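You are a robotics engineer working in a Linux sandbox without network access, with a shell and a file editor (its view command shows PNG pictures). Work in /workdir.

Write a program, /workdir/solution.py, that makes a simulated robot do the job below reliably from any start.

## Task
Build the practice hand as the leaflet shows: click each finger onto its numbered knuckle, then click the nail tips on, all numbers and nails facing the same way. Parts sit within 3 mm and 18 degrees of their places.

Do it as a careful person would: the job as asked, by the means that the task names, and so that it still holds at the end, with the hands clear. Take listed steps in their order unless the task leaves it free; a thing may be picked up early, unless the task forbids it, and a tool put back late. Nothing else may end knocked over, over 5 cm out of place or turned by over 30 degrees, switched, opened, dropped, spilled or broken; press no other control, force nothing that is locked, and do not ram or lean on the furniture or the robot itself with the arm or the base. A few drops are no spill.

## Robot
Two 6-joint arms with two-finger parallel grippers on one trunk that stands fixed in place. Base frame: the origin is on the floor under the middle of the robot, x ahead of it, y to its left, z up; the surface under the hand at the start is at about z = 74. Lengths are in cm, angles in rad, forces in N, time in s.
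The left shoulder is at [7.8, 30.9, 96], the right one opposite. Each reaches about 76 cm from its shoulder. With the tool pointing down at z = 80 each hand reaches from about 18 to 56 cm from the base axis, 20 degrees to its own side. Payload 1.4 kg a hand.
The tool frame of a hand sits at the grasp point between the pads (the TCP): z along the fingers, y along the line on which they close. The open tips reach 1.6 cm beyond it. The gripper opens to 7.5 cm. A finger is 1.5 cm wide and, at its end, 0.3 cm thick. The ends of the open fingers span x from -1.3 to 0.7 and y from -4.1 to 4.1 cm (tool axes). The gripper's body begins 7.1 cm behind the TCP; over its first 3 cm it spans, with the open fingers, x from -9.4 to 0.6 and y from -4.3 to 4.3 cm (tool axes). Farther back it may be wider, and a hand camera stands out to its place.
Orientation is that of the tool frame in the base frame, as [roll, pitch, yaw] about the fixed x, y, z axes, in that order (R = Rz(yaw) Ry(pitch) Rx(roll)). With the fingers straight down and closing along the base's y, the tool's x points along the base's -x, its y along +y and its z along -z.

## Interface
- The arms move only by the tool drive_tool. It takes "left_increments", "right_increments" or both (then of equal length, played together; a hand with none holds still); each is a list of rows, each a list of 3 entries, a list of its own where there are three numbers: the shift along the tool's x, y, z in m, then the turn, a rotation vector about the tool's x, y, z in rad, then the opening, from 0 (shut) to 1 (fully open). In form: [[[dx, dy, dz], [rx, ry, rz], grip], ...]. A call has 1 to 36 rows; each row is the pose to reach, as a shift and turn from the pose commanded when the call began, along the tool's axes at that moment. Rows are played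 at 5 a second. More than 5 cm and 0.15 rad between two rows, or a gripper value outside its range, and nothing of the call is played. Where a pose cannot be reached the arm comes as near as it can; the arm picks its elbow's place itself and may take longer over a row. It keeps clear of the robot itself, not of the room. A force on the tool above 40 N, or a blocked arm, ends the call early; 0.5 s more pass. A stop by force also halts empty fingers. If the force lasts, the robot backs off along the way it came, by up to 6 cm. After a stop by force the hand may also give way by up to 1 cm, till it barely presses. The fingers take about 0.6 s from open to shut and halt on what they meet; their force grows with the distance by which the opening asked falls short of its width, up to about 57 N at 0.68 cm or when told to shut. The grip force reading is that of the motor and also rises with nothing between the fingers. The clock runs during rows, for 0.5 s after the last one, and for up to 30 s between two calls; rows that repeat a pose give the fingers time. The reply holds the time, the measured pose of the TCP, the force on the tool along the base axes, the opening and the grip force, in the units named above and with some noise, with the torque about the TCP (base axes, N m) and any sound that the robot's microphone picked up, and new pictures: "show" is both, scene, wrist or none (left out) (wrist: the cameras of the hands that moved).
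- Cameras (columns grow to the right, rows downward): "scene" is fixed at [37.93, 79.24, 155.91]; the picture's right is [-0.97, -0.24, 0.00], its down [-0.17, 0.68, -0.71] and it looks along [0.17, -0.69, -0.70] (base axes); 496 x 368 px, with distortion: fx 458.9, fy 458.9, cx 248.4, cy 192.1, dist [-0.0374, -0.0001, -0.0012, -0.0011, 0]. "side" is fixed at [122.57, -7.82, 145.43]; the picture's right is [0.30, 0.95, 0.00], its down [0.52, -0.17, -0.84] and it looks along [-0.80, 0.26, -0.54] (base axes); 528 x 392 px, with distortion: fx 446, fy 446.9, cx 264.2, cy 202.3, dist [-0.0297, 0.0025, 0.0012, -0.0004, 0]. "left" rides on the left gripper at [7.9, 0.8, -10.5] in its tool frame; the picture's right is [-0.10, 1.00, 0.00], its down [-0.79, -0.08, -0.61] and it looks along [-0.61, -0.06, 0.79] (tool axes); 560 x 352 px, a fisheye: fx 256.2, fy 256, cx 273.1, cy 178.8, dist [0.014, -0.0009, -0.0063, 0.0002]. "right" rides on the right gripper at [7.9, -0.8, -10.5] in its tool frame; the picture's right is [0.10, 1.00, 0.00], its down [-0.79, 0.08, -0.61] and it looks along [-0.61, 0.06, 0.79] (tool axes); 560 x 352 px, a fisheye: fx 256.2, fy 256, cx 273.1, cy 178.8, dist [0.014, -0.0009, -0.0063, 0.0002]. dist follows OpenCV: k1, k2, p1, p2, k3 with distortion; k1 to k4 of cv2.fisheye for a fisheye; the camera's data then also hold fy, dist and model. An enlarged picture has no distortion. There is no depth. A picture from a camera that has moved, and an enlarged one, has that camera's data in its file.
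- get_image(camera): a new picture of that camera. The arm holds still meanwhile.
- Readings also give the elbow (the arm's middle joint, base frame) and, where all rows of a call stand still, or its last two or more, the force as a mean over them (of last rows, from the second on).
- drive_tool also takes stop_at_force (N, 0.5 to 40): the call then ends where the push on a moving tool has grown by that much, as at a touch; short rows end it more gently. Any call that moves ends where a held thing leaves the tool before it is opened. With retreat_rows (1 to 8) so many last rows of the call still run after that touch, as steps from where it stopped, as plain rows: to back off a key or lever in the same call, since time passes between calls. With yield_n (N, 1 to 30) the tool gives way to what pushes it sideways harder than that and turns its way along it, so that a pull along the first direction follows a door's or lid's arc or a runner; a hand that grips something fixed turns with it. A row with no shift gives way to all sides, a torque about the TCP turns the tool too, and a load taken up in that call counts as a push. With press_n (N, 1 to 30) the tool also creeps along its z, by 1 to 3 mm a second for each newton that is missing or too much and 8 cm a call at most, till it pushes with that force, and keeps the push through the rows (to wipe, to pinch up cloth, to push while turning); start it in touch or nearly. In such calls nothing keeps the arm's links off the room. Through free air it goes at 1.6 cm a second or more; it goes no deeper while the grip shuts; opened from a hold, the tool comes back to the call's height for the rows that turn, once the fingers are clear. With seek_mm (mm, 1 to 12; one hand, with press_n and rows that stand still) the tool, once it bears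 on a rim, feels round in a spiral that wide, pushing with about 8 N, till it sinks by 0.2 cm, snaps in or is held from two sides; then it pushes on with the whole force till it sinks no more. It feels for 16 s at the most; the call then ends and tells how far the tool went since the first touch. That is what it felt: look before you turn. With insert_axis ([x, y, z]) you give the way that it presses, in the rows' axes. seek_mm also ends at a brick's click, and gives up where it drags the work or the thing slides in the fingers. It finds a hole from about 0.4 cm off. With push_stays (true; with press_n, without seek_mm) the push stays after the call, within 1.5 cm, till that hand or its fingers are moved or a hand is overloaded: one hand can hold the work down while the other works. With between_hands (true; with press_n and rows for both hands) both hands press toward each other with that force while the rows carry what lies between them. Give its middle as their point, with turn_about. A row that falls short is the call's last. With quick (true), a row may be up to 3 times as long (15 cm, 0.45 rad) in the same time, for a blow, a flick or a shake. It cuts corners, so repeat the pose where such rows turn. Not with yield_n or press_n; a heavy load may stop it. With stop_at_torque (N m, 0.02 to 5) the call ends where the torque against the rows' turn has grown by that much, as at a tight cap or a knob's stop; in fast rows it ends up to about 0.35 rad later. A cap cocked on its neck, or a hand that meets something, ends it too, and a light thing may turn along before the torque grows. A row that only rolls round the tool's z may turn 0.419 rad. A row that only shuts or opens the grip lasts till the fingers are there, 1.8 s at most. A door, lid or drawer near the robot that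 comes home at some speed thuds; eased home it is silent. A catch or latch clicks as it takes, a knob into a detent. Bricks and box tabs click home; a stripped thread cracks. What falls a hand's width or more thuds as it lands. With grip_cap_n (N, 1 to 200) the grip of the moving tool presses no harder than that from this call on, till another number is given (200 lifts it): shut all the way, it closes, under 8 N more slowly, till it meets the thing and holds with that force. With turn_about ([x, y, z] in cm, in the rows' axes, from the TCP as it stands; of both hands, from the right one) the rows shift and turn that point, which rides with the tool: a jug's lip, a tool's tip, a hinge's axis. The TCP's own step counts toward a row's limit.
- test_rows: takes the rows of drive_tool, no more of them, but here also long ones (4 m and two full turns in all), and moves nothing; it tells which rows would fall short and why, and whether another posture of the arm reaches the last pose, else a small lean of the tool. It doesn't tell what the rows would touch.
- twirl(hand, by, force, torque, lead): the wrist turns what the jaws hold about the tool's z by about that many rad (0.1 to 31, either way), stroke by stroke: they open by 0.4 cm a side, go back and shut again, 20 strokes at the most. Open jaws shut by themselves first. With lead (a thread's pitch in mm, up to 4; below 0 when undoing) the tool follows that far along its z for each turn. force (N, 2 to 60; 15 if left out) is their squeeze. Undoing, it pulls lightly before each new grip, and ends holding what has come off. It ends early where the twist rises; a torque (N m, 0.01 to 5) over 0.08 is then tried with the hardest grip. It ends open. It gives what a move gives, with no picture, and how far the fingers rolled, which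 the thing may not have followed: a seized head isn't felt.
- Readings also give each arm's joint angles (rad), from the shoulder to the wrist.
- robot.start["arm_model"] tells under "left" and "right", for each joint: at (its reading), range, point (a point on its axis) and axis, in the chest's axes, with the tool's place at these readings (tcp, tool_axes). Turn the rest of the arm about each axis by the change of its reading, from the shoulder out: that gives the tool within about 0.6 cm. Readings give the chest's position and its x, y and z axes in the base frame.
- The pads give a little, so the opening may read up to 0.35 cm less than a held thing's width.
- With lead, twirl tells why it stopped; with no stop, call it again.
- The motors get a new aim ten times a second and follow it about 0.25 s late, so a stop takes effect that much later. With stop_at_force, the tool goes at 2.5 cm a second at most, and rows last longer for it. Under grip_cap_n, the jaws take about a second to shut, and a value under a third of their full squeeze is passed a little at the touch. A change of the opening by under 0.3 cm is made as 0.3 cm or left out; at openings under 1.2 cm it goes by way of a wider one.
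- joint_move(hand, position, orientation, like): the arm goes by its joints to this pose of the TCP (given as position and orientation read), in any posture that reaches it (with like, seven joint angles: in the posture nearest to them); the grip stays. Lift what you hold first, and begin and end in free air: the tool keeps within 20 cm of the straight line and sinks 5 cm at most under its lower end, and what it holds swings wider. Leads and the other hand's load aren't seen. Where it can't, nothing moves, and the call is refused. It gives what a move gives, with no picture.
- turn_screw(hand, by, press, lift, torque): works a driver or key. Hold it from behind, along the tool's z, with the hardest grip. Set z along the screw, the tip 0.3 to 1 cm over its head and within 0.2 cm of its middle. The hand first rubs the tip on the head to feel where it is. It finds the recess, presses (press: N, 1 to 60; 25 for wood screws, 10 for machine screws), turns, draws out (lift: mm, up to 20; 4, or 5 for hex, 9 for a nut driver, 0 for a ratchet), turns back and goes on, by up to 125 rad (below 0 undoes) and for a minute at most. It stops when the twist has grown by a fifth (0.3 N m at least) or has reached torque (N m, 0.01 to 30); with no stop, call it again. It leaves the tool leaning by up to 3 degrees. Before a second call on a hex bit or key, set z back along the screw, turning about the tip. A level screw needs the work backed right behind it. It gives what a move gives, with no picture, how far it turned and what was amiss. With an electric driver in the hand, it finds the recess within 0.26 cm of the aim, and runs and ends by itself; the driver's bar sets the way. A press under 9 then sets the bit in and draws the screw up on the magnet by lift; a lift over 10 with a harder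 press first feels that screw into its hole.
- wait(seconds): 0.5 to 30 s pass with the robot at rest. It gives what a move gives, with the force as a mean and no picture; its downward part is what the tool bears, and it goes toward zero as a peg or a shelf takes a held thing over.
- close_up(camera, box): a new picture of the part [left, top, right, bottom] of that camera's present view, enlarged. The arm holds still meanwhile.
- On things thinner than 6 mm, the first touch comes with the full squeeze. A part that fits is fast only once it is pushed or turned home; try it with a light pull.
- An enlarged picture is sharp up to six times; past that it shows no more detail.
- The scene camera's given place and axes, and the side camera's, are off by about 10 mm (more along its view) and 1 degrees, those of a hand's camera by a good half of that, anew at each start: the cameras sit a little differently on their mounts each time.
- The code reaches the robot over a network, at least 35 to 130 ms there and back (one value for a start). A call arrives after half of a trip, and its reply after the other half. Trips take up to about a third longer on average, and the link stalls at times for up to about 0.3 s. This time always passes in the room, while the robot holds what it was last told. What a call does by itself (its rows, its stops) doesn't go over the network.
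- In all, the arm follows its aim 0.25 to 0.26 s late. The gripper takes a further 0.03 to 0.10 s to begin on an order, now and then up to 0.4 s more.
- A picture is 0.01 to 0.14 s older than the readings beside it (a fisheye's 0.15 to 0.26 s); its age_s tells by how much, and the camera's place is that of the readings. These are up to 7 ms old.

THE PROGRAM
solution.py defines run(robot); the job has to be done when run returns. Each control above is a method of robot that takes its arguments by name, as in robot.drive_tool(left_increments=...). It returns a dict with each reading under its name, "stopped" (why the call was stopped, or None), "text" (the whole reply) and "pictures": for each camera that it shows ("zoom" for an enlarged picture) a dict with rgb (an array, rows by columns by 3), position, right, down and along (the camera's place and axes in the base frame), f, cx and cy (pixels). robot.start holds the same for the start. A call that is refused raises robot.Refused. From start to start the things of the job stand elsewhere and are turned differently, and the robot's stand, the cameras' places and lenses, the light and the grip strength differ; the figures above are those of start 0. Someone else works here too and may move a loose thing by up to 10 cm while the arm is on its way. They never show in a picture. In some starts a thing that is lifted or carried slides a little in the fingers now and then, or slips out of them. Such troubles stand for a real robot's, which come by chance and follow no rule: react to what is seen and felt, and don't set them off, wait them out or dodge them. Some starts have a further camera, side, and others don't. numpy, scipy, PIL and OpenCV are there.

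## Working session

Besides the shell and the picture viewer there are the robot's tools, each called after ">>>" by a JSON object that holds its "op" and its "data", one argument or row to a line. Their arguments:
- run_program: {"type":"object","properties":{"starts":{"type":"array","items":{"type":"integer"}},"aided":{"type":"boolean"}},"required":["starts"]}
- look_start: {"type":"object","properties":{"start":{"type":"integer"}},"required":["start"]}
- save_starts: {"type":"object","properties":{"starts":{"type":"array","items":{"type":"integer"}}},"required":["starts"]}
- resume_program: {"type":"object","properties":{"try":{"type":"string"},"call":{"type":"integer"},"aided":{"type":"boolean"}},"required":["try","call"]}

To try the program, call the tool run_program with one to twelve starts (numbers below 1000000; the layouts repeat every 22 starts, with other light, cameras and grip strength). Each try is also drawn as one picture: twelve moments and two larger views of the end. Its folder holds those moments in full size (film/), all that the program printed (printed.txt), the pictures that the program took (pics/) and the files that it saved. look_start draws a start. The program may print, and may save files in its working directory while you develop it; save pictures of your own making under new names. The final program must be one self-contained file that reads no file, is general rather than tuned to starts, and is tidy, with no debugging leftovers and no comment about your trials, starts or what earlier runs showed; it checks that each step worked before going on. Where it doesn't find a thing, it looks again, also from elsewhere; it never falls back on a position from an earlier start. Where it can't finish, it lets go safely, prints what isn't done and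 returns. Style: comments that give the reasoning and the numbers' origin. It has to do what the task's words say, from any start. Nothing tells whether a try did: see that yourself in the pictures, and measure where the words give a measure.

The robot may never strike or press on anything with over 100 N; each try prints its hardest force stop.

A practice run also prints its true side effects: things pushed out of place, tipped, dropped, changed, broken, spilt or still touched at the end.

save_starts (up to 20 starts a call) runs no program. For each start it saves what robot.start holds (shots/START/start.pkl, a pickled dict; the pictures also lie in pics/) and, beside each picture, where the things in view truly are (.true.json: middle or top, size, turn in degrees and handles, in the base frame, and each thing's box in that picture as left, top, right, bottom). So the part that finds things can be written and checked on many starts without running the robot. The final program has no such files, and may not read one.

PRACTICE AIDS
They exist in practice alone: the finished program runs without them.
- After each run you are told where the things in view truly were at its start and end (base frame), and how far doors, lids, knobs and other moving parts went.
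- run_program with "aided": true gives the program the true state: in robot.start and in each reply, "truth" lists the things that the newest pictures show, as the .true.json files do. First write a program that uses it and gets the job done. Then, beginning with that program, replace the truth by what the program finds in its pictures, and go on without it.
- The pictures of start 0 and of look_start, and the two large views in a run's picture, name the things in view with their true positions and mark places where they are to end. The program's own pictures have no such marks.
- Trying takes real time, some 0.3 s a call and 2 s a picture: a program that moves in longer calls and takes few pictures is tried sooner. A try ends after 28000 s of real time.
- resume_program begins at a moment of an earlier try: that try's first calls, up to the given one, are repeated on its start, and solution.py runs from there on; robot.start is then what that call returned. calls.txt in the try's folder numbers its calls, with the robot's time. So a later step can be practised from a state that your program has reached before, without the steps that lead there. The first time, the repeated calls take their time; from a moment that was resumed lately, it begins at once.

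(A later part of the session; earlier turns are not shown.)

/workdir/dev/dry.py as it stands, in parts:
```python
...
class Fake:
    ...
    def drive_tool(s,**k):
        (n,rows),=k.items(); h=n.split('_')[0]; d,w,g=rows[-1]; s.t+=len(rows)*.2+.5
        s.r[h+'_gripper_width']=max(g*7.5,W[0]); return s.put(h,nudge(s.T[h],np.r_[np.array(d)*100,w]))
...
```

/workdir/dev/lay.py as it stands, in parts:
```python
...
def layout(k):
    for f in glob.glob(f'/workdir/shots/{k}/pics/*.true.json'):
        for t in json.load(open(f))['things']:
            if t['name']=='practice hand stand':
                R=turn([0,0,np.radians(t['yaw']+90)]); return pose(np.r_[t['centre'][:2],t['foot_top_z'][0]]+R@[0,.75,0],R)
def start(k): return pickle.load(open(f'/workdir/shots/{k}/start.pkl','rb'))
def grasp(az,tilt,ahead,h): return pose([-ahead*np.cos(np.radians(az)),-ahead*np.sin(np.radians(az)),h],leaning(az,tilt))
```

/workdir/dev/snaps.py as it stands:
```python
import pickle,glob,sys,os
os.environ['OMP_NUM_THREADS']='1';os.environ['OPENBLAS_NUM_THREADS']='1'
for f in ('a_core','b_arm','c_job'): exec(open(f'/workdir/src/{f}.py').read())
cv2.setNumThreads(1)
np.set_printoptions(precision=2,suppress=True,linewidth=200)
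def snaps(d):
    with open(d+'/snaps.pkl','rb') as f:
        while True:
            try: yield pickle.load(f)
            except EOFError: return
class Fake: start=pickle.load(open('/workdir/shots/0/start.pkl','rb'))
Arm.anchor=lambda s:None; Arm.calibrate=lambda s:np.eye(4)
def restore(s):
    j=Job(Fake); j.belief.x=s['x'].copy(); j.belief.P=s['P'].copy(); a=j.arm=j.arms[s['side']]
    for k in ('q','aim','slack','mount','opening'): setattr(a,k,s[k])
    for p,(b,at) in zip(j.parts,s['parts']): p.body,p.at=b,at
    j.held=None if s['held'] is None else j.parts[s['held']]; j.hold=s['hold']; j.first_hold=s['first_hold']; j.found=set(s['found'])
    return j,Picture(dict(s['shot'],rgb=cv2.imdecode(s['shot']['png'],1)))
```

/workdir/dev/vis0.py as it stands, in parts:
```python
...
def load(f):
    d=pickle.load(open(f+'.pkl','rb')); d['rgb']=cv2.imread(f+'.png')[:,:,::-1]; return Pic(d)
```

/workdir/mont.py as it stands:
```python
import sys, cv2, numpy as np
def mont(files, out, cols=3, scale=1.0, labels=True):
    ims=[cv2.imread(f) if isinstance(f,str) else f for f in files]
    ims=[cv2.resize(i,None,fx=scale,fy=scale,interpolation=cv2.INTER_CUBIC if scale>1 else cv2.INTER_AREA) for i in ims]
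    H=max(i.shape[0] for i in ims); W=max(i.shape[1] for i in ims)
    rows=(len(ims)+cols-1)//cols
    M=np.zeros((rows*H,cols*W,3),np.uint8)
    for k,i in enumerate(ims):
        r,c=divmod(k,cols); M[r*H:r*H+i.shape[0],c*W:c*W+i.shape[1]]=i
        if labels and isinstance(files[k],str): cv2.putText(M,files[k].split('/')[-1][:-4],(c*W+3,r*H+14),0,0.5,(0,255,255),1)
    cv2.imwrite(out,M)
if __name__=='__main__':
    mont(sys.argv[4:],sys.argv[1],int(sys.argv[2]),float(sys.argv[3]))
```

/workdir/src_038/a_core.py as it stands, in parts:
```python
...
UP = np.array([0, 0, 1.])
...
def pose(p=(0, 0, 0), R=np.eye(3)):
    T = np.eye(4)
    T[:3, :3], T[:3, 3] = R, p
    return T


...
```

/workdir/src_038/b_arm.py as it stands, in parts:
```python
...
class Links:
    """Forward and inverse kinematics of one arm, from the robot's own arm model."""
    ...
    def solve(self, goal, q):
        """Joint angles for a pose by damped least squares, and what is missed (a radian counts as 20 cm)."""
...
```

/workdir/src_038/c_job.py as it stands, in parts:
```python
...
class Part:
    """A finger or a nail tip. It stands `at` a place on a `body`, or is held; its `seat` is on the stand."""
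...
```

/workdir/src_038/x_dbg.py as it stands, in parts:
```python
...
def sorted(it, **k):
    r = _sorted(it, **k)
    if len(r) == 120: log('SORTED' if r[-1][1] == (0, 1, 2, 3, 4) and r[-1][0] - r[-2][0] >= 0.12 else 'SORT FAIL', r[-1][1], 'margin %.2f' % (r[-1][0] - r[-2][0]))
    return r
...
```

>>> {"op": "run_program", "data": {
  "starts": [313]
}}

```text
start 313: the program ran to its end; ended at 542 s after 327 calls; force stops 0; side effects: none; picture: runs/040_start313/film.png
truly, at the start (base frame, cm): practice hand stand middle [56.1, 27.3, 82.5], turned -93.0 degrees; practice thumb middle [50.8, 47.3, 78.4], turned -93.0 degrees; red nail tip middle [54.3, 4.6, 78.0], turned -93.0 degrees; practice index finger middle [50.4, 40.3, 79.1], turned -93.0 degrees; blue nail tip middle [49.2, 15.3, 78.0], turned -93.0 degrees; practice middle finger middle [56.5, 50.5, 79.6], turned -93.0 degrees; yellow nail tip middle [48.5, 1.3, 78.0], turned -93.0 degrees; practice ring finger middle [51.1, 54.3, 79.3], turned -93.0 degrees; green nail tip middle [48.9, 8.3, 78.0], turned -93.0 degrees; practice little finger middle [56.2, 43.5, 78.6], turned -93.0 degrees; purple nail tip middle [54.6, 11.6, 78.0], turned -93.0 degrees; nail peg block middle [51.7, 8.2, 75.8], turned -93.0 degrees; scrap tray middle [53.5, -17.5, 75.2], turned -90.0 degrees; finger peg block middle [53.5, 47.1, 76.0], turned -93.0 degrees
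truly, at the end (base frame, cm): practice hand stand middle [56.1, 27.2, 82.5], turned -93.0 degrees; practice thumb middle [55.9, 21.6, 86.4], turned -93.0 degrees; red nail tip middle [55.8, 21.6, 89.7], turned -93.0 degrees; practice index finger middle [56.0, 24.7, 91.6], turned -91.0 degrees; blue nail tip middle [56.0, 24.8, 95.6], turned -93.0 degrees; practice middle finger middle [56.1, 26.9, 92.5], turned -91.0 degrees; yellow nail tip middle [56.1, 26.9, 97.0], turned -93.0 degrees; practice ring finger middle [56.2, 29.0, 92.0], turned -88.0 degrees; green nail tip middle [56.3, 29.0, 96.2], turned -92.0 degrees; practice little finger middle [56.3, 31.1, 90.4], turned -91.0 degrees; purple nail tip middle [56.3, 31.2, 93.9], turned -93.0 degrees; finger peg block middle [53.4, 47.1, 76.0], turned -93.0 degrees
```

```bash
cd /workdir && python3 mont.py pics/a.png 3 0.75 runs/039_start313/pics/{146,148,158,167,180,185,189,192,196}_left.png; python3 - <<'E'
import json,numpy as np
np.set_printoptions(precision=2,suppress=True)
for n in (146,148,158,167,180,185,189,192,196):
    d=json.load(open(f'/workdir/runs/039_start313/pics/{n}_left.json'))
    print(n,{k:np.array(v) for k,v in d.items() if k in('position','along','right')})
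E
grep -n "PICK ring" -A32 runs/040_start313/log.txt | cut -c1-190
```

```text
146 {'position': array([44.88, 66.36, 87.79]), 'right': array([0.88, 0.46, 0.12]), 'along': array([ 0.47, -0.88, -0.11])}
148 {'position': array([44.93, 66.7 , 83.3 ]), 'right': array([0.89, 0.44, 0.11]), 'along': array([ 0.45, -0.88, -0.12])}
158 {'position': array([45.05, 66.66, 83.72]), 'right': array([0.89, 0.44, 0.09]), 'along': array([ 0.45, -0.89, -0.12])}
167 {'position': array([44.93, 66.72, 83.38]), 'right': array([0.89, 0.45, 0.08]), 'along': array([ 0.45, -0.88, -0.11])}
180 {'position': array([45.08, 66.66, 83.36]), 'right': array([0.89, 0.44, 0.09]), 'along': array([ 0.45, -0.89, -0.12])}
185 {'position': array([ 23.08,  22.13, 102.45]), 'right': array([ 0.26,  0.96, -0.05]), 'along': array([ 0.69, -0.22, -0.69])}
189 {'position': array([ 20.32,   9.68, 102.53]), 'right': array([ 0.63,  0.78, -0.04]), 'along': array([ 0.61, -0.52, -0.6 ])}
192 {'position': array([ 27.08,  44.13, 101.19]), 'right': array([ 0.25,  0.97, -0.03]), 'along': array([ 0.67, -0.2 , -0.71])}
196 {'position': array([ 27.47,  21.01, 100.49]), 'right': array([ 0.24,  0.97, -0.  ]), 'along': array([ 0.8 , -0.2 , -0.56])}
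121: 178.7  286  10 PICK ring finger
122- 184.3  289  10 #110   move left 5 to [50.98 54.74 85.31] miss [ 0.05 -0.06  0.56] [-0.7 -0.3  0.4] sag [ -3   6 -14  13   0  -2]
123- 184.3  290  10 #111  look 1 w q 0.80 corr [ 0.07 -0.19  0.04] 
124- 187.3  292  10 #112   move left 2 to [50.92 54.77 81.26] miss [0.11 0.1  0.31] [-0.  -0.1  0.1] sag [-3  1 -2  1  0 -2]
125- 187.3  293  10 #113  look 1  q 0.83 corr [0.02 0.01 0.01] 
126- 197.2  300  10    trim False 8 [0.13 0.11 0.32] -> [-0.    0.11  0.2 ] [[-4.0, 6.0], [-26.0, 15.0], [-7.0, 10.0]]
127- 197.2  301  10 #122  look 1  q 0.84 corr [ 0.04 -0.01  0.02] 
128- 207.3  310  10    trim False 8 [0.04 0.1  0.22] -> [0.04 0.17 0.44] [[-4.0, 5.0], [-26.0, 8.0], [-15.0, 19.0]]
129- 207.3  310  10 #131  look 1  q 0.84 corr [ 0.03  0.01 -0.  ] 
130- 209.5  312  10 #132   move left 1 to [50.89 54.75 81.27] miss [-0.05  0.09  0.09] [-0.1  0.1  0.1] sag [-2  1 -2  1  0 -2]
131- 215.5  316  10    trim True 5 [-0.05  0.09  0.09] -> [-0.02  0.12  0.06] [[-4.0, 3.0], [-26.0, 21.0], [-15.0, 19.0]]
132- 219.9  325  10 #140  look 1  q 0.83 corr [-0.   -0.06 -0.05] 
133- 219.9  325  10 closed True left 1.59 [-0.04  0.02  0.05]
134- 223.1  331  10 #141   move left 1 to [50.81 54.75 83.32] miss [-0.16 -0.1  -0.26] [ 0.4  0.  -0.3] sag [-2  1 -6  1  0 -2]
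135- 227.7  338  10 #142   move left 5 to [53.11 29.62 96.12] miss [-0.05  0.35  0.13] [-0.4 -0.1 -0.1] sag [-2  2 -6  1  0 -2]
136- 227.7  339  11 #143  look 0 w q 0.70 corr [0.08 0.02 0.12] 
137- 227.7  340  11 #144  look 0 e q 0.77 corr [-0.01 -0.04 -0.04] 
138- 227.7  341  11      hold 0 [0.57 0.61] [-0.01  0.04  0.08] [0.2 0. ] loose [-0.04  0.1   0.08] BASE [-2.95  0.39  2.49] [ 0.4 -0.5  0.2] ring  1.55
139- 230.8  345  11 #145   move left 2 to [56.09 29.46 95.85] miss [-0.13  0.19 -0.11] [0.2 0.1 0. ] sag [-1  2 -6  0  0  2]
140- 230.8  346  11 #146  look 0 e q 0.71 corr [ 0.08  0.04 -0.02] 
141- 230.8  347  11      hold 0 [0.71 0.75] [0.05 0.01 0.07] [ 0.4 -0.2] loose [0.06 0.02 0.07] BASE [-0.02  0.2   1.87] [ 0.3 -0.1  0. ] ring  1.55
142- 237.2  357  11    trim True 5 [-0.02  0.2   0.67] -> [0.08 0.03 0.56] [[-4.0, 6.0], [-26.0, 21.0], [-9.0, 17.0]]
143- 237.2  358  11 #152  look 0 e q 0.71 corr [-0.01  0.01 -0.  ] 
144- 237.2  359  11      hold 0 [0.72 0.75] [0.05 0.02 0.08] [ 0.5 -0.3] loose [0.06 0.03 0.07] BASE [0.06 0.05 1.76] [ 0.3  0.  -0.2] ring  1.55
145- 237.2  359  11    trim True 0 [0.06 0.05 0.56] -> [0.06 0.05 0.56] [[-4.0, 6.0], [-26.0, 21.0], [-9.0, 17.0]]
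146- 237.2  359  11 lined True [ 0. -0.] [0.06 0.05 1.76]
147- 239.2  363  11 #153    lower 1.66 base [ 0.04 -0.04  0.29] [-0.4, -0.3, 1.4]
148- 241.8  372  11 #154    press 16.0 base [ 0.08 -0.05  0.12] [2.1, 0.2, 4.3]
149- 244.2  380  11 #155 heard: snap
150- 244.2  380  11 #155    press 22.0 base [ 0.03 -0.01 -0.02] [1.2, 0.2, 3.8]
151- 244.2  380  11 ON ring finger 14
152- 250.2  387  11 #158   move left 2 to [52.18 29.65 97.42] miss [ 0.02 -0.05 -0.36] [ 0.2  0.4 -0.2] sag [-1  0 -6  0 -1  2]
153- 250.2  388  12 #159  look 0 e q 0.74 corr [-0.02  0.15  0.02] 
```

View /workdir/pics/a.png

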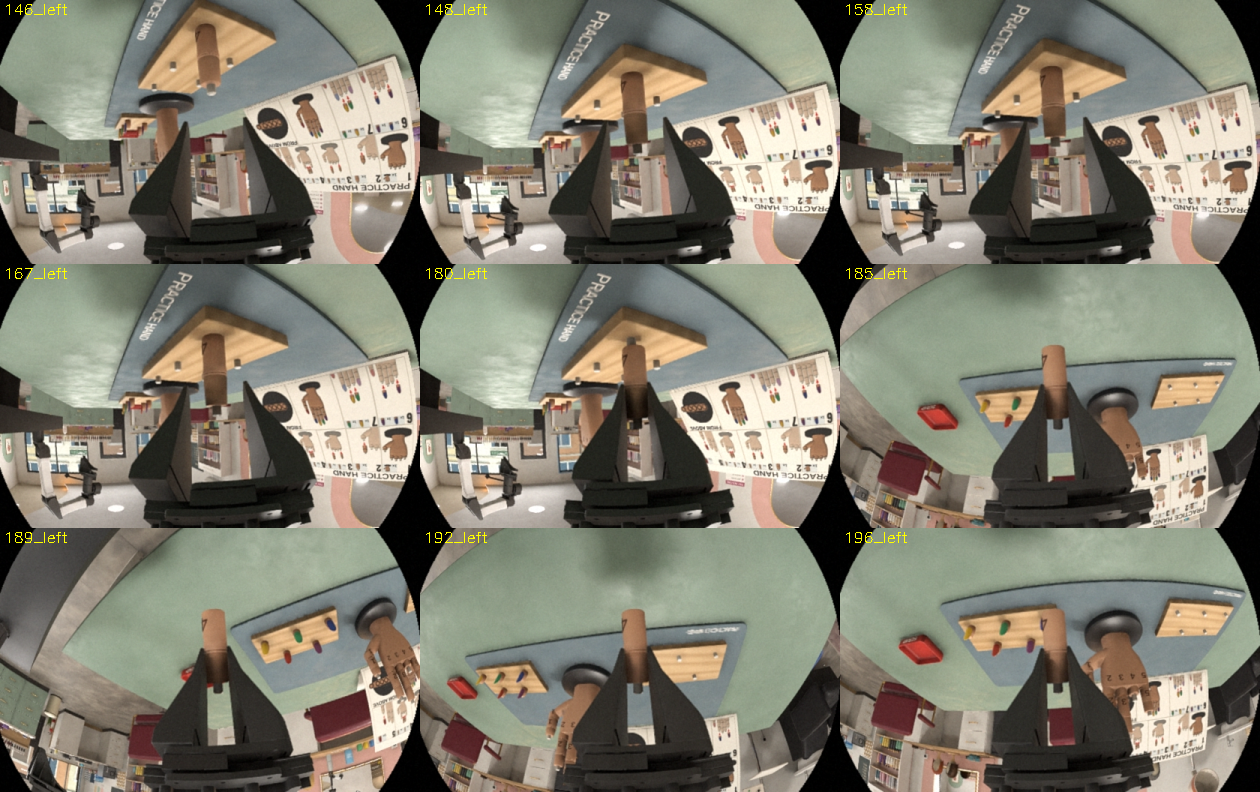

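```bash
cd /workdir && cat > solution.py <<'E'
def run(robot):
    print(robot.start['text'])
E
```

```text
(no output)
```

>>> {"op": "resume_program", "data": {
  "try": "039_start313",
  "call": 153
}}

```text
start 313: the program ran to its end; ended at 241 s after 0 calls; force stops 0; side effects: ph ring is still touched; picture: runs/041_start313/film.png
truly, at the start (base frame, cm): practice hand stand middle [56.1, 27.3, 82.5], turned -93.0 degrees; practice thumb middle [50.8, 47.3, 78.4], turned -93.0 degrees; red nail tip middle [54.3, 4.6, 78.0], turned -93.0 degrees; practice index finger middle [50.4, 40.3, 79.1], turned -93.0 degrees; blue nail tip middle [49.2, 15.3, 78.0], turned -93.0 degrees; practice middle finger middle [56.5, 50.5, 79.6], turned -93.0 degrees; yellow nail tip middle [48.5, 1.3, 78.0], turned -93.0 degrees; practice ring finger middle [51.1, 54.3, 79.3], turned -93.0 degrees; green nail tip middle [48.9, 8.3, 78.0], turned -93.0 degrees; practice little finger middle [56.2, 43.5, 78.6], turned -93.0 degrees; purple nail tip middle [54.6, 11.6, 78.0], turned -93.0 degrees; nail peg block middle [51.7, 8.2, 75.8], turned -93.0 degrees; scrap tray middle [53.5, -17.5, 75.2], turned -90.0 degrees; finger peg block middle [53.5, 47.1, 76.0], turned -93.0 degrees
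truly, at the end (base frame, cm): practice hand stand middle [56.1, 27.3, 82.5], turned -93.0 degrees; practice thumb middle [55.8, 21.6, 86.4], turned -93.0 degrees; red nail tip middle [54.3, 4.6, 78.0], turned -93.0 degrees; practice index finger middle [56.0, 24.8, 91.6], turned -92.0 degrees; blue nail tip middle [49.2, 15.3, 78.0], turned -93.0 degrees; practice middle finger middle [56.1, 26.9, 92.5], turned -88.0 degrees; yellow nail tip middle [48.5, 1.3, 78.0], turned -93.0 degrees; practice ring finger middle [50.1, 52.3, 86.5], turned -91.0 degrees; green nail tip middle [48.9, 8.3, 78.0], turned -93.0 degrees; practice little finger middle [56.3, 31.2, 90.4], turned -91.0 degrees; purple nail tip middle [54.6, 11.6, 78.0], turned -93.0 degrees; finger peg block middle [53.3, 47.1, 76.0], turned -93.0 degrees; practice hand board middle [61.1, 27.8, 74.4], turned -93.0 degrees; dryer service board middle [62.0, 55.2, 50.4], turned -90.0 degrees; practice hand leaflet middle [90.0, 46.0, 87.3], turned -90.0 degrees
time: 240.6
left_position: [49.95, 52.87, 88.01]
left_orientation: [-3.134, 0.796, 2.124]
left_force: [-4.9, -4.8, -1.7]
left_ft_torque: [0.01, -0.09, 0.01]
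left_gripper_width: 1.63
left_grasp_force: 59.0
left_joint angles: [-0.658, 1.098, 0.0, 0.632, 1.529, 0.782, -1.726]
left_elbow: [26.19, 45.6, 108.01]
left hand out of reach, approached as far as the arm can: row 4 (row 4: joint 4 at its end (1 is at the shoulder); short by 1.1 cm and 0.017 rad)
right_position: [26.12, -48.24, 103.01]
right_orientation: [3.142, 0.175, 3.136]
right_force: [0.3, -0.3, 1.0]
right_ft_torque: [0.02, -0.01, -0.02]
right_gripper_width: 7.51
right_grasp_force: 0.1
right_joint angles: [-0.702, 0.019, 0.0, 1.588, 1.398, 1.459, -0.689]
right_elbow: [7.9, -31.61, 122.41]
left joints allow a turn about the tool's z of: [0.175, 0.0]
chest position: [-0.0, -0.01, 96.0]
chest axes: [[1.0, 0.0, 0.0], [0.0, 1.0, 0.0], [0.0, 0.0, 1.0]]
```

>>> {"op": "resume_program", "data": {
  "try": "039_start313",
  "call": 152
}}

```text
start 313: the program ran to its end; ended at 239 s after 0 calls; force stops 0; side effects: ph ring is still touched; picture: runs/042_start313/film.png
truly, at the start (base frame, cm): practice hand stand middle [56.1, 27.3, 82.5], turned -93.0 degrees; practice thumb middle [50.8, 47.3, 78.4], turned -93.0 degrees; red nail tip middle [54.3, 4.6, 78.0], turned -93.0 degrees; practice index finger middle [50.4, 40.3, 79.1], turned -93.0 degrees; blue nail tip middle [49.2, 15.3, 78.0], turned -93.0 degrees; practice middle finger middle [56.5, 50.5, 79.6], turned -93.0 degrees; yellow nail tip middle [48.5, 1.3, 78.0], turned -93.0 degrees; practice ring finger middle [51.1, 54.3, 79.3], turned -93.0 degrees; green nail tip middle [48.9, 8.3, 78.0], turned -93.0 degrees; practice little finger middle [56.2, 43.5, 78.6], turned -93.0 degrees; purple nail tip middle [54.6, 11.6, 78.0], turned -93.0 degrees; nail peg block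 middle [51.7, 8.2, 75.8], turned -93.0 degrees; scrap tray middle [53.5, -17.5, 75.2], turned -90.0 degrees; finger peg block middle [53.5, 47.1, 76.0], turned -93.0 degrees
truly, at the end (base frame, cm): practice hand stand middle [56.1, 27.3, 82.5], turned -93.0 degrees; practice thumb middle [55.8, 21.6, 86.4], turned -93.0 degrees; red nail tip middle [54.3, 4.6, 78.0], turned -93.0 degrees; practice index finger middle [56.0, 24.8, 91.6], turned -92.0 degrees; blue nail tip middle [49.2, 15.3, 78.0], turned -93.0 degrees; practice middle finger middle [56.1, 26.9, 92.5], turned -88.0 degrees; yellow nail tip middle [48.5, 1.3, 78.0], turned -93.0 degrees; practice ring finger middle [50.8, 54.1, 81.8], turned -92.0 degrees; green nail tip middle [48.9, 8.3, 78.0], turned -93.0 degrees; practice little finger middle [56.3, 31.2, 90.4], turned -91.0 degrees; purple nail tip middle [54.6, 11.6, 78.0], turned -93.0 degrees; finger peg block middle [53.3, 47.1, 76.0], turned -93.0 degrees; practice hand board middle [61.1, 27.8, 74.4], turned -93.0 degrees; dryer service board middle [62.0, 55.2, 50.4], turned -90.0 degrees; practice hand leaflet middle [90.0, 46.0, 87.3], turned -90.0 degrees
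time: 239.1
left_position: [50.66, 54.76, 83.4]
left_orientation: [3.119, 0.797, 2.087]
left_force: [-3.1, -3.6, -1.2]
left_mean force: [0.81, 1.25, -0.37]
left_ft_torque: [0.01, -0.08, -0.02]
left_gripper_width: 1.63
left_grasp_force: 59.2
left_joint angles: [-0.679, 1.264, 0.0, 0.489, 1.524, 0.782, -1.78]
left_elbow: [27.11, 47.08, 104.0]
right_position: [26.12, -48.21, 103.0]
right_orientation: [3.142, 0.175, 3.137]
right_force: [0.9, -0.4, 0.1]
right_mean force: [0.1, -0.05, -0.08]
right_ft_torque: [0.0, 0.0, -0.01]
right_gripper_width: 7.51
right_grasp_force: 0.1
right_joint angles: [-0.702, 0.019, 0.0, 1.588, 1.398, 1.459, -0.689]
right_elbow: [7.9, -31.6, 122.38]
left joints allow a turn about the tool's z of: [0.175, 0.0]
chest position: [-0.0, -0.01, 96.0]
chest axes: [[1.0, 0.0, 0.0], [0.0, 1.0, 0.0], [0.0, 0.0, 1.0]]
```

>>> {"op": "resume_program", "data": {
  "try": "039_start313",
  "call": 154
}}

```text
start 313: the program ran to its end; ended at 241 s after 0 calls; force stops 0; side effects: ph ring is still touched; picture: runs/043_start313/film.png
truly, at the start (base frame, cm): practice hand stand middle [56.1, 27.3, 82.5], turned -93.0 degrees; practice thumb middle [50.8, 47.3, 78.4], turned -93.0 degrees; red nail tip middle [54.3, 4.6, 78.0], turned -93.0 degrees; practice index finger middle [50.4, 40.3, 79.1], turned -93.0 degrees; blue nail tip middle [49.2, 15.3, 78.0], turned -93.0 degrees; practice middle finger middle [56.5, 50.5, 79.6], turned -93.0 degrees; yellow nail tip middle [48.5, 1.3, 78.0], turned -93.0 degrees; practice ring finger middle [51.1, 54.3, 79.3], turned -93.0 degrees; green nail tip middle [48.9, 8.3, 78.0], turned -93.0 degrees; practice little finger middle [56.2, 43.5, 78.6], turned -93.0 degrees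; purple nail tip middle [54.6, 11.6, 78.0], turned -93.0 degrees; nail peg block middle [51.7, 8.2, 75.8], turned -93.0 degrees; scrap tray middle [53.5, -17.5, 75.2], turned -90.0 degrees; finger peg block middle [53.5, 47.1, 76.0], turned -93.0 degrees
truly, at the end (base frame, cm): practice hand stand middle [56.1, 27.3, 82.5], turned -93.0 degrees; practice thumb middle [55.8, 21.6, 86.4], turned -93.0 degrees; red nail tip middle [54.3, 4.6, 78.0], turned -93.0 degrees; practice index finger middle [56.0, 24.8, 91.6], turned -92.0 degrees; blue nail tip middle [49.2, 15.3, 78.0], turned -93.0 degrees; practice middle finger middle [56.1, 26.9, 92.5], turned -88.0 degrees; yellow nail tip middle [48.5, 1.3, 78.0], turned -93.0 degrees; practice ring finger middle [50.3, 52.5, 86.8], turned -91.0 degrees; green nail tip middle [48.9, 8.3, 78.0], turned -93.0 degrees; practice little finger middle [56.3, 31.2, 90.4], turned -91.0 degrees; purple nail tip middle [54.6, 11.6, 78.0], turned -93.0 degrees; finger peg block middle [53.3, 47.1, 76.0], turned -93.0 degrees; practice hand board middle [61.1, 27.8, 74.4], turned -93.0 degrees; dryer service board middle [62.0, 55.2, 50.4], turned -90.0 degrees; practice hand leaflet middle [90.0, 46.0, 87.3], turned -90.0 degrees
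time: 241.4
left_position: [50.23, 53.18, 88.34]
left_orientation: [3.121, 0.792, 2.105]
left_force: [-0.5, -1.0, -0.4]
left_ft_torque: [-0.08, -0.08, 0.01]
left_gripper_width: 1.63
left_grasp_force: 59.0
left_joint angles: [-0.658, 1.096, 0.0, 0.62, 1.522, 0.782, -1.726]
left_elbow: [26.19, 45.6, 108.11]
left hand out of reach, approached as far as the arm can: row 1 (row 1: joint 4 at its end (1 is at the shoulder); short by 3.6 cm and 0.017 rad)
right_position: [26.13, -48.23, 103.01]
right_orientation: [3.142, 0.175, 3.136]
right_force: [0.4, -0.3, 1.1]
right_ft_torque: [0.0, 0.01, -0.01]
right_gripper_width: 7.51
right_grasp_force: 0.1
right_joint angles: [-0.702, 0.019, 0.0, 1.588, 1.398, 1.459, -0.689]
right_elbow: [7.9, -31.61, 122.41]
left joints allow a turn about the tool's z of: [0.175, 0.0]
chest position: [0.01, 0.0, 96.0]
chest axes: [[1.0, 0.0, 0.0], [0.0, 1.0, -0.0001], [0.0, 0.0001, 1.0]]
```

```bash
cd /workdir && cp final_039.py solution.py && cat dev/lay.py && sed -n 30,80p dev/dry.py && python3 - <<'E'
import pickle,numpy as np
s=pickle.load(open('/workdir/shots/0/start.pkl','rb'))
for side in('left','right'): print(side,np.array(s['arm_model'][side]['range']).tolist())
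E
grep -l "out of reach" -r runs --include=*.txt | head
```

```text
exec(open('/workdir/src/old_a_core.py').read())
import pickle,json,glob
np.set_printoptions(precision=2, suppress=True, linewidth=220)
def layout(k):
    for f in glob.glob(f'/workdir/shots/{k}/pics/*.true.json'):
        for t in json.load(open(f))['things']:
            if t['name']=='practice hand stand':
                R=turn([0,0,np.radians(t['yaw']+90)]); return pose(np.r_[t['centre'][:2],t['foot_top_z'][0]]+R@[0,.75,0],R)
def start(k): return pickle.load(open(f'/workdir/shots/{k}/start.pkl','rb'))
def grasp(az,tilt,ahead,h): return pose([-ahead*np.cos(np.radians(az)),-ahead*np.sin(np.radians(az)),h],leaning(az,tilt))
        j.rise(); j.arm.move(pose((*OVERVIEWS[0][:2],HIGH),leaning(*OVERVIEWS[0][2:])))
        j.belief.guess(body,(*apply(K,[(0,0,0),(-3.5,19,0),(-3.5,-20,0)][body])[:2],np.arctan2(K[1,0],K[0,0]))); j.found.add(body)
    j.locate=locate; j.look=lambda *a,**k:True; j.inspect=lambda:True; j.confirm=lambda p:1; j.line_up=lambda a:True
    def click(): j.arm.move(j.goal(0,0,0)); return True
    def close(p,G): j.arm.open_to(0); j.hold=inverse(G); return True
    j.press_home=click; j.close_on=close; Arm.trim=lambda *a,**k:True; Arm.lower=lambda *a:True
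    pick=j.pick
    def p2(p): CUR[0]=p.name; W[0]=p.width-.15; pick(p); sides.append(j.arm.side[0]+str(int(round(np.degrees(np.arctan2(*inverse(j.hold)[1::-1,2]))))))
    j.pick=p2; j.build(); j.park(); print(k,dx,K[:2,3],' '.join(sides[2:]),'%.0fs'%R.t); [print('    ',b) for b in BAD]
if __name__=='__main__':
    for k in range(22): one(k,float(sys.argv[1]))
left [[-2.58309, 3.01942], [-1.53589, 2.05949], [0.0, 0.0], [0.03491, 3.05433], [-1.53589, 1.53589], [0.03491, 3.10669], [-2.05949, 2.05949]]
right [[-2.58309, 3.01942], [-1.53589, 2.05949], [0.0, 0.0], [0.03491, 3.05433], [-1.53589, 1.53589], [0.03491, 3.10669], [-2.05949, 2.05949]]
runs/004_start3/printed.txt
runs/041_start313/printed.txt
runs/010_start3/printed.txt
runs/043_start313/printed.txt
```

```bash
cd /workdir && cat > dev/lim.py <<'E'
exec(open('/workdir/dev/snaps.py').read())
# joint readings' nearness to their limits at every look, and the believed joint errors
rows=[];errs=[]
for d in sorted(glob.glob('/workdir/runs/03[578]_start*')+glob.glob('/workdir/runs/040_start*')+glob.glob('/workdir/runs/02[89]_start*')):
    k=int(d.split('start')[1]); worst={}
    L={s:Links(Fake.start['arm_model'][s],Fake.start['chest position']) for s in('left','right')}
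    last=None
    for s in snaps(d):
        lim=L[s['side']].limits
        for j in range(6):
            for e in (0,1):
                m=(s['aim'][j]-lim[j,0]) if e==0 else (lim[j,1]-s['aim'][j])
                key=s['side'][0]+str(j)+'-+'[e]
                if m<worst.get(key,(9,))[0]: worst[key]=(m,s['n'])
        last=s
    errs.append(last['x'][10:])
    print(d[-15:].ljust(16),'L%2d'%(k%22),' '.join('%s %.3f(#%d)'%(a,*b) for a,b in worst.items() if b[0]<0.06), '| err',np.round(last['x'][13:16],2) if k%22==5 else '')
print(np.std(errs,0).round(3),np.abs(errs).max(0).round(3),np.mean(errs,0).round(3))
E
python3 dev/lim.py | awk 'NF>4'
```

```text
ns/028_start132  L 0  | err 
ns/028_start137  L 5 l2- 0.053(#111) l3+ -0.015(#111) | err [-0.02  0.03  0.07]
ns/028_start139  L 7  | err 
ns/028_start140  L 8  | err 
ns/029_start141  L 9  | err 
ns/029_start159  L 5 l3+ -0.012(#127) | err [-0.02  0.02  0.05]
ns/029_start181  L 5 l2- 0.055(#116) l3+ -0.015(#116) | err [-0.01  0.02  0.05]
ns/035_start154  L 0  | err 
ns/035_start155  L 1  | err 
ns/035_start156  L 2  | err 
ns/035_start157  L 3  | err 
ns/035_start158  L 4  | err 
ns/035_start160  L 6  | err 
ns/035_start161  L 7  | err 
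ns/035_start162  L 8  | err 
ns/037_start555  L 5 l2- 0.045(#115) l3+ -0.023(#115) | err [-0.02  0.02  0.06]
s/037_start8080  L 6  | err 
/037_start91234  L 0  | err 
037_start999001  L 3  | err 
ns/038_start203  L 5 l2- 0.022(#131) l3+ -0.021(#120) | err [-0.02  0.01  0.06]
ns/038_start204  L 6  | err 
ns/038_start205  L 7  | err 
ns/038_start206  L 8  | err 
ns/038_start220  L 0  | err 
ns/038_start221  L 1  | err 
ns/040_start313  L 5 l2- 0.048(#131) l3+ -0.023(#111) | err [-0.02  0.01  0.05]
[0.02 0.01 0.01 0.04 0.02 0.05 0.02 0.01 0.01 0.03 0.02 0.03] [0.06 0.02 0.01 0.1  0.07 0.1  0.04 0.02 0.01 0.08 0.07 0.07] [-0.01  0.    0.   -0.01 -0.01  0.01  0.    0.01 -0.   -0.01  0.01 -0.01]
```

```bash
cd /workdir && cat > dev/lim2.py <<'E'
exec(open('/workdir/dev/snaps.py').read())
np.set_printoptions(precision=3)
for d in ('038_start203','040_start313'):
    print(d)
    for s in snaps('/workdir/runs/'+d):
        if s['kind']=='match' and s['side']=='left' and 85<s['n']<150: print(s['n'],s['args'][0],'q',s['q'],'aim-q',np.round((s['aim']-s['q'])*1000),s['opening'])
E
python3 dev/lim2.py; cat > dev/lim3.py <<'E'
exec(open('/workdir/dev/lay.py').read())
for f in ('a_core','b_arm','c_job'): exec(open(f'/workdir/src/{f}.py').read())
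S=start(0); L={s:Links(S['arm_model'][s],S['chest position']) for s in('left','right')}
for l in L.values(): l.limits[3]=(-2,2); l.limits[2,0]=.1
for k in (5,7,16,13):
    K=layout(k); print('layout',k)
    for i in (2,3,4):
        p=Part(i,False)
        for side,*n in p.grasps:
            G=grasp(*n); out=[]
            for T in (K@pose(np.add((-3.5,19,0),p.at)),K@pose(p.seat)):
                for up in (0,5,8):
                    q,m=L[side].solve(pose(up*UP)@T@G,L[side].home); out.append('%.2f/%.2f'%(q[2],q[3]))
            print('  ',p.name,n,out)
E
python3 dev/lim3.py
```

```text
038_start203
87 0 q [-0.19   0.466  1.444  0.813  0.936 -0.941] aim-q [ 1. -3.  3. -1. -4. -1.] 2.08
89 1 q [-0.584  1.086  0.74   1.141  0.698 -1.408] aim-q [-1. 14. -4. -3. -4.  2.] 4.16
91 1 q [-0.585  1.131  0.871  0.983  0.697 -1.407] aim-q [ -1.   4. -18.  10.  -3.  -1.] 4.16
95 1 q [-0.584  1.12   0.868  0.985  0.696 -1.41 ] aim-q [  1.   6. -14.   9.  -1.   1.] 4.16
98 1 q [-0.584  1.118  0.868  0.991  0.695 -1.41 ] aim-q [  1.   8. -15.   4.  -1.   0.] 1.68
101 0 q [-0.128  0.353  1.613  0.581  0.882 -0.8  ] aim-q [  1.  -0. -14.   7.  -2.  -3.] 1.68
102 0 q [-0.128  0.353  1.613  0.581  0.882 -0.8  ] aim-q [  1.  -0. -14.   7.  -2.  -3.] 1.68
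104 0 q [-0.111  0.508  1.391  0.664  0.88  -0.791] aim-q [-0. -8. 13. -9.  3.  2.] 1.68
111 0 q [-0.114  0.51   1.404  0.661  0.886 -0.79 ] aim-q [-2. -3. -0. -2. -1. -0.] 1.68
118 0 q [-0.132  0.369  1.506  0.73   0.88  -0.823] aim-q [-2. -3. -0.  7. -7. -5.] 2.28
120 1 q [-0.678  1.211  0.519  1.512  0.764 -1.765] aim-q [ -2.  19. -59.  46.   9. -10.] 4.16
122 1 q [-0.681  1.26   0.573  1.432  0.778 -1.788] aim-q [-1. -6. 11. -0.  1. -2.] 4.16
131 1 q [-0.679  1.33   0.435  1.536  0.779 -1.801] aim-q [  1.   2. -14.   6.   1.  -1.] 4.16
136 1 q [-0.678  1.238  0.607  1.415  0.777 -1.793] aim-q [ 2. -7. -3.  4.  4. -1.] 4.16
139 1 q [-0.678  1.239  0.607  1.414  0.776 -1.795] aim-q [ 1. -8. -4.  4.  5.  1.] 1.65
142 0 q [-0.168  0.508  1.314  0.947  0.854 -1.089] aim-q [  3.   3.   6. -16.   2.   2.] 1.65
143 0 q [-0.168  0.508  1.314  0.947  0.854 -1.089] aim-q [  3.   3.   6. -16.   2.   2.] 1.65
145 0 q [-0.144  0.665  1.116  1.006  0.868 -1.069] aim-q [  2.   4.  -7. -10.   4.   2.] 1.65
040_start313
87 1 q [-0.586  1.089  0.751  1.12   0.702 -1.389] aim-q [-1. -4.  3.  2. -7. -5.] 4.18
89 1 q [-0.585  1.109  0.885  0.972  0.701 -1.389] aim-q [ 1. -1. -4. -4. -4. -3.] 4.18
94 1 q [-0.588  1.114  0.876  0.969  0.702 -1.392] aim-q [-0. -6.  8. -5. -3.  1.] 1.63
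97 0 q [-0.129  0.364  1.603  0.576  0.884 -0.797] aim-q [ -2. -12.   6.  -1.  -1.  -5.] 1.63
98 0 q [-0.129  0.364  1.603  0.576  0.884 -0.797] aim-q [ -2. -12.   6.  -1.  -1.  -5.] 1.63
100 0 q [-0.114  0.46   1.472  0.603  0.89  -0.793] aim-q [ 1. -3. -7. -1.  4.  0.] 1.63
102 0 q [-0.116  0.47   1.466  0.599  0.894 -0.791] aim-q [-5. -1. -8.  2. -4. -4.] 1.63
109 0 q [-0.126  0.329  1.561  0.676  0.89  -0.826] aim-q [-6. -2. -1.  5. -6. -5.] 2.29
111 1 q [-0.681  1.204  0.494  1.536  0.77  -1.762] aim-q [ -1.  26. -43.  23.   4.  -4.] 4.18
113 1 q [-0.685  1.237  0.598  1.41   0.777 -1.768] aim-q [-1. -3. 17. -9.  1. -1.] 4.18
122 1 q [-0.686  1.268  0.542  1.452  0.779 -1.766] aim-q [ -2. -12.  28. -18.  -0.  -3.] 4.18
131 1 q [-0.681  1.317  0.436  1.523  0.779 -1.769] aim-q [ 3. -8. 12. -9. -0. -0.] 4.18
140 1 q [-0.684  1.219  0.645  1.384  0.777 -1.772] aim-q [  1.   6. -11.   8.   2.  -0.] 1.59
143 0 q [-0.176  0.507  1.341  0.918  0.854 -1.082] aim-q [ 1.  3. -8.  1.  0. -0.] 1.55
144 0 q [-0.176  0.507  1.341  0.918  0.854 -1.082] aim-q [ 1.  3. -8.  1.  0. -0.] 1.55
146 0 q [-0.162  0.64   1.154  0.973  0.853 -1.067] aim-q [ 2.  0. -8. -3.  2.  6.] 1.55
layout 5
   middle finger [-58, 44, 1.05, 4.9] ['0.24/1.47', '0.24/1.54', '0.24/1.57', '1.20/0.94', '0.97/1.15', '0.77/1.30']
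   middle finger [-45, 50, 1.15, 5.5] ['0.86/0.99', '0.72/1.15', '0.57/1.29', '1.53/0.54', '1.36/0.73', '1.22/0.85']
   ring finger [-64, 45, 1.05, 5.2] ['0.24/1.68', '0.24/1.74', '0.24/1.78', '1.01/1.15', '0.72/1.39', '0.24/1.68']
   ring finger [-54, 45, 1.1, 5.25] ['0.59/1.41', '0.24/1.68', '0.24/1.71', '1.24/0.89', '1.03/1.09', '0.85/1.24']
   little finger [-45, 42, 0.75, 3.2] ['1.25/0.67', '1.18/0.82', '1.10/0.92', '1.38/0.71', '1.21/0.89', '1.07/1.02']
layout 7
   middle finger [-58, 44, 1.05, 4.9] ['1.38/0.86', '1.30/1.02', '1.22/1.12', '1.61/0.63', '1.44/0.82', '1.31/0.95']
   middle finger [-45, 50, 1.15, 5.5] ['1.66/0.48', '1.59/0.64', '1.53/0.74', '1.86/0.31', '1.70/0.50', '1.59/0.62']
   ring finger [-64, 45, 1.05, 5.2] ['1.39/1.10', '1.30/1.25', '1.23/1.36', '1.53/0.77', '1.35/0.96', '1.21/1.09']
   ring finger [-54, 45, 1.1, 5.25] ['1.57/0.85', '1.49/1.01', '1.43/1.11', '1.67/0.58', '1.50/0.78', '1.37/0.90']
   little finger [-45, 42, 0.75, 3.2] ['1.82/0.29', '1.76/0.45', '1.71/0.55', '1.77/0.45', '1.62/0.64', '1.51/0.76']
layout 16
   middle finger [-58, 44, 1.05, 4.9] ['1.45/0.79', '1.37/0.94', '1.30/1.05', '1.61/0.60', '1.44/0.79', '1.31/0.92']
   middle finger [-45, 50, 1.15, 5.5] ['1.73/0.40', '1.66/0.57', '1.60/0.67', '1.85/0.28', '1.69/0.48', '1.58/0.59']
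   ring finger [-64, 45, 1.05, 5.2] ['1.47/1.02', '1.39/1.18', '1.32/1.28', '1.53/0.73', '1.36/0.92', '1.22/1.05']
   ring finger [-54, 45, 1.1, 5.25] ['1.65/0.78', '1.57/0.94', '1.51/1.04', '1.67/0.55', '1.50/0.74', '1.38/0.86']
   little finger [-45, 42, 0.75, 3.2] ['1.86/0.23', '1.80/0.40', '1.74/0.51', '1.76/0.43', '1.62/0.61', '1.51/0.73']
layout 13
   middle finger [-58, 44, 1.05, 4.9] ['1.53/0.71', '1.46/0.87', '1.39/0.97', '1.61/0.57', '1.44/0.76', '1.31/0.88']
   middle finger [-45, 50, 1.15, 5.5] ['1.80/0.33', '1.73/0.49', '1.67/0.60', '1.85/0.26', '1.69/0.45', '1.58/0.57']
   ring finger [-64, 45, 1.05, 5.2] ['1.57/0.94', '1.49/1.10', '1.42/1.20', '1.55/0.69', '1.38/0.88', '1.24/1.00']
   ring finger [-54, 45, 1.1, 5.25] ['1.74/0.70', '1.66/0.86', '1.60/0.97', '1.68/0.52', '1.51/0.71', '1.39/0.83']
   little finger [-45, 42, 0.75, 3.2] ['1.90/0.18', '1.84/0.35', '1.79/0.46', '1.77/0.40', '1.63/0.59', '1.52/0.70']
```

```bash
cd /workdir && python3 - <<'E'
import cv2,numpy as np
from mont import mont
fs=['runs/038_start203/v095_look.jpg','runs/038_start203/v098_look.jpg','runs/039_start313/pics/167_left.png','runs/039_start313/pics/180_left.png']
ims=[cv2.resize(cv2.imread(f)[30:230,200:380],None,fx=2.2,fy=2.2,interpolation=cv2.INTER_CUBIC) for f in fs]
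mont(ims,'pics/a.png',4,1.0)
E
```

```text
(no output)
```

View /workdir/pics/a.png

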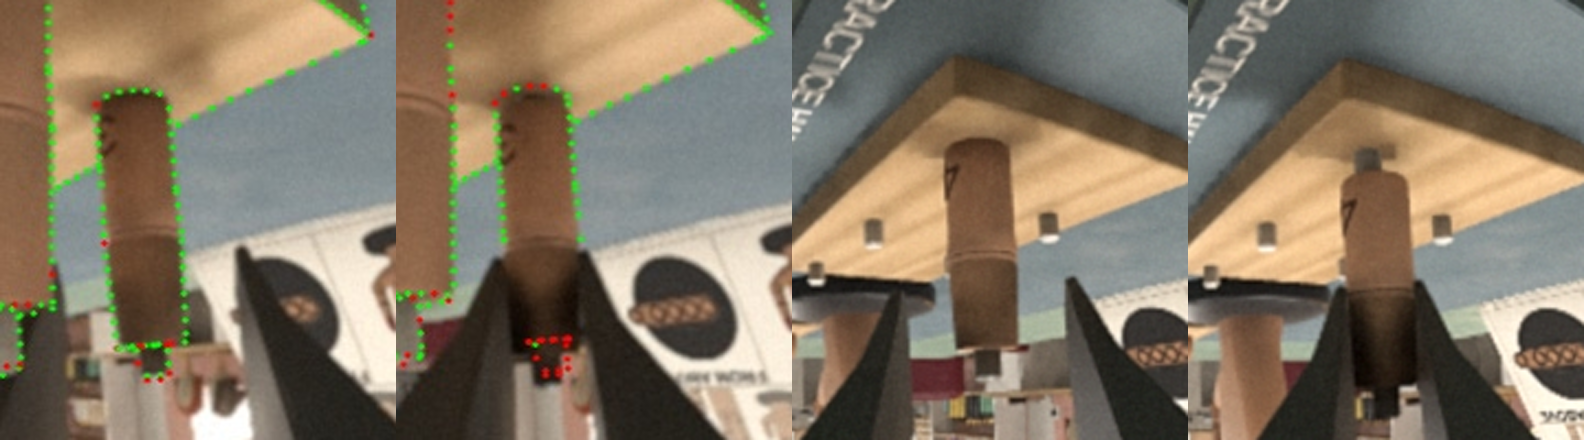

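```bash
cd /workdir && cat > solution.py <<'E'
def run(robot):
    def show(tag, r): print(tag, r['time'], r['left_position'], r['left_joint angles'], r['left_gripper_width'], 'reach' in r['text'])
    show('start', robot.start)
    for k in range(8): show('wait', robot.wait(seconds=0.5))
    for k in range(4): show('row', robot.drive_tool(left_increments=[[[0,0,0],[0,0,0],4.2/7.5]]))
    show('shut', robot.drive_tool(left_increments=[[[0,0,0],[0,0,0],0]]*6, grip_cap_n=6))
    show('full', robot.drive_tool(left_increments=[[[0,0,0],[0,0,0],0]]*2, grip_cap_n=200))
    for k in range(3): show('wait', robot.wait(seconds=0.5))
    robot.get_image(camera='left')
E
```

```text
(no output)
```

>>> {"op": "resume_program", "data": {
  "try": "039_start313",
  "call": 148
}}

```text
start 313: the program ran to its end; ended at 251 s after 18 calls; force stops 0; side effects: ph ring is still touched; picture: runs/044_start313/film.png
truly, at the start (base frame, cm): practice hand stand middle [56.1, 27.3, 82.5], turned -93.0 degrees; practice thumb middle [50.8, 47.3, 78.4], turned -93.0 degrees; red nail tip middle [54.3, 4.6, 78.0], turned -93.0 degrees; practice index finger middle [50.4, 40.3, 79.1], turned -93.0 degrees; blue nail tip middle [49.2, 15.3, 78.0], turned -93.0 degrees; practice middle finger middle [56.5, 50.5, 79.6], turned -93.0 degrees; yellow nail tip middle [48.5, 1.3, 78.0], turned -93.0 degrees; practice ring finger middle [51.1, 54.3, 79.3], turned -93.0 degrees; green nail tip middle [48.9, 8.3, 78.0], turned -93.0 degrees; practice little finger middle [56.2, 43.5, 78.6], turned -93.0 degrees; purple nail tip middle [54.6, 11.6, 78.0], turned -93.0 degrees; nail peg block middle [51.7, 8.2, 75.8], turned -93.0 degrees; scrap tray middle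 [53.5, -17.5, 75.2], turned -90.0 degrees; finger peg block middle [53.5, 47.1, 76.0], turned -93.0 degrees
truly, at the end (base frame, cm): practice hand stand middle [56.1, 27.3, 82.5], turned -93.0 degrees; practice thumb middle [55.8, 21.6, 86.4], turned -93.0 degrees; red nail tip middle [54.3, 4.6, 78.0], turned -93.0 degrees; practice index finger middle [56.0, 24.8, 91.6], turned -92.0 degrees; blue nail tip middle [49.2, 15.3, 78.0], turned -93.0 degrees; practice middle finger middle [56.1, 26.9, 92.5], turned -88.0 degrees; yellow nail tip middle [48.5, 1.3, 78.0], turned -93.0 degrees; practice ring finger middle [51.1, 54.3, 79.7], turned -93.0 degrees; green nail tip middle [48.9, 8.3, 78.0], turned -93.0 degrees; practice little finger middle [56.3, 31.2, 90.4], turned -91.0 degrees; purple nail tip middle [54.6, 11.6, 78.0], turned -93.0 degrees; finger peg block middle [53.4, 47.1, 76.0], turned -93.0 degrees; practice hand board middle [61.1, 27.8, 74.4], turned -93.0 degrees; dryer service board middle [62.0, 55.2, 50.4], turned -90.0 degrees; practice hand leaflet middle [90.0, 46.0, 87.3], turned -90.0 degrees
start 231.4 [50.75, 54.91, 81.37] [-0.681, 1.337, 0.0, 0.422, 1.536, 0.782, -1.789] 4.18 False
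wait 232.5 [50.75, 54.92, 81.38] [-0.681, 1.337, 0.0, 0.422, 1.534, 0.782, -1.789] 4.18 False
wait 233.6 [50.76, 54.92, 81.38] [-0.681, 1.337, 0.0, 0.422, 1.534, 0.782, -1.789] 4.18 False
wait 234.7 [50.76, 54.92, 81.39] [-0.681, 1.337, 0.0, 0.422, 1.534, 0.782, -1.789] 4.18 False
wait 235.8 [50.76, 54.92, 81.39] [-0.681, 1.337, 0.0, 0.422, 1.534, 0.782, -1.789] 4.18 False
wait 236.9 [50.76, 54.92, 81.39] [-0.681, 1.337, 0.0, 0.422, 1.534, 0.782, -1.789] 4.18 False
wait 238.0 [50.77, 54.92, 81.4] [-0.681, 1.337, 0.0, 0.422, 1.534, 0.782, -1.789] 4.18 False
wait 239.1 [50.77, 54.92, 81.4] [-0.681, 1.337, 0.0, 0.421, 1.534, 0.782, -1.789] 4.18 False
wait 240.2 [50.77, 54.92, 81.4] [-0.681, 1.337, 0.0, 0.421, 1.534, 0.782, -1.789] 4.18 False
row 240.9 [50.77, 54.92, 81.4] [-0.681, 1.337, 0.0, 0.421, 1.534, 0.782, -1.789] 4.18 False
row 241.7 [50.77, 54.92, 81.41] [-0.681, 1.337, 0.0, 0.421, 1.534, 0.782, -1.789] 4.18 False
row 242.5 [50.77, 54.92, 81.41] [-0.681, 1.337, 0.0, 0.421, 1.534, 0.782, -1.789] 4.18 False
row 243.3 [50.78, 54.92, 81.41] [-0.681, 1.337, 0.0, 0.421, 1.534, 0.782, -1.789] 4.18 False
shut 246.9 [50.83, 55.0, 81.55] [-0.681, 1.314, 0.0, 0.459, 1.51, 0.78, -1.789] 1.66 False
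full 247.9 [50.76, 54.98, 81.7] [-0.681, 1.318, 0.0, 0.449, 1.52, 0.782, -1.789] 1.59 False
wait 249.0 [50.87, 55.0, 81.86] [-0.681, 1.316, 0.0, 0.443, 1.522, 0.782, -1.789] 1.59 False
wait 250.1 [50.87, 55.0, 81.86] [-0.681, 1.316, 0.0, 0.443, 1.522, 0.782, -1.789] 1.59 False
wait 251.2 [50.87, 55.0, 81.86] [-0.681, 1.316, 0.0, 0.443, 1.522, 0.782, -1.789] 1.59 False
```

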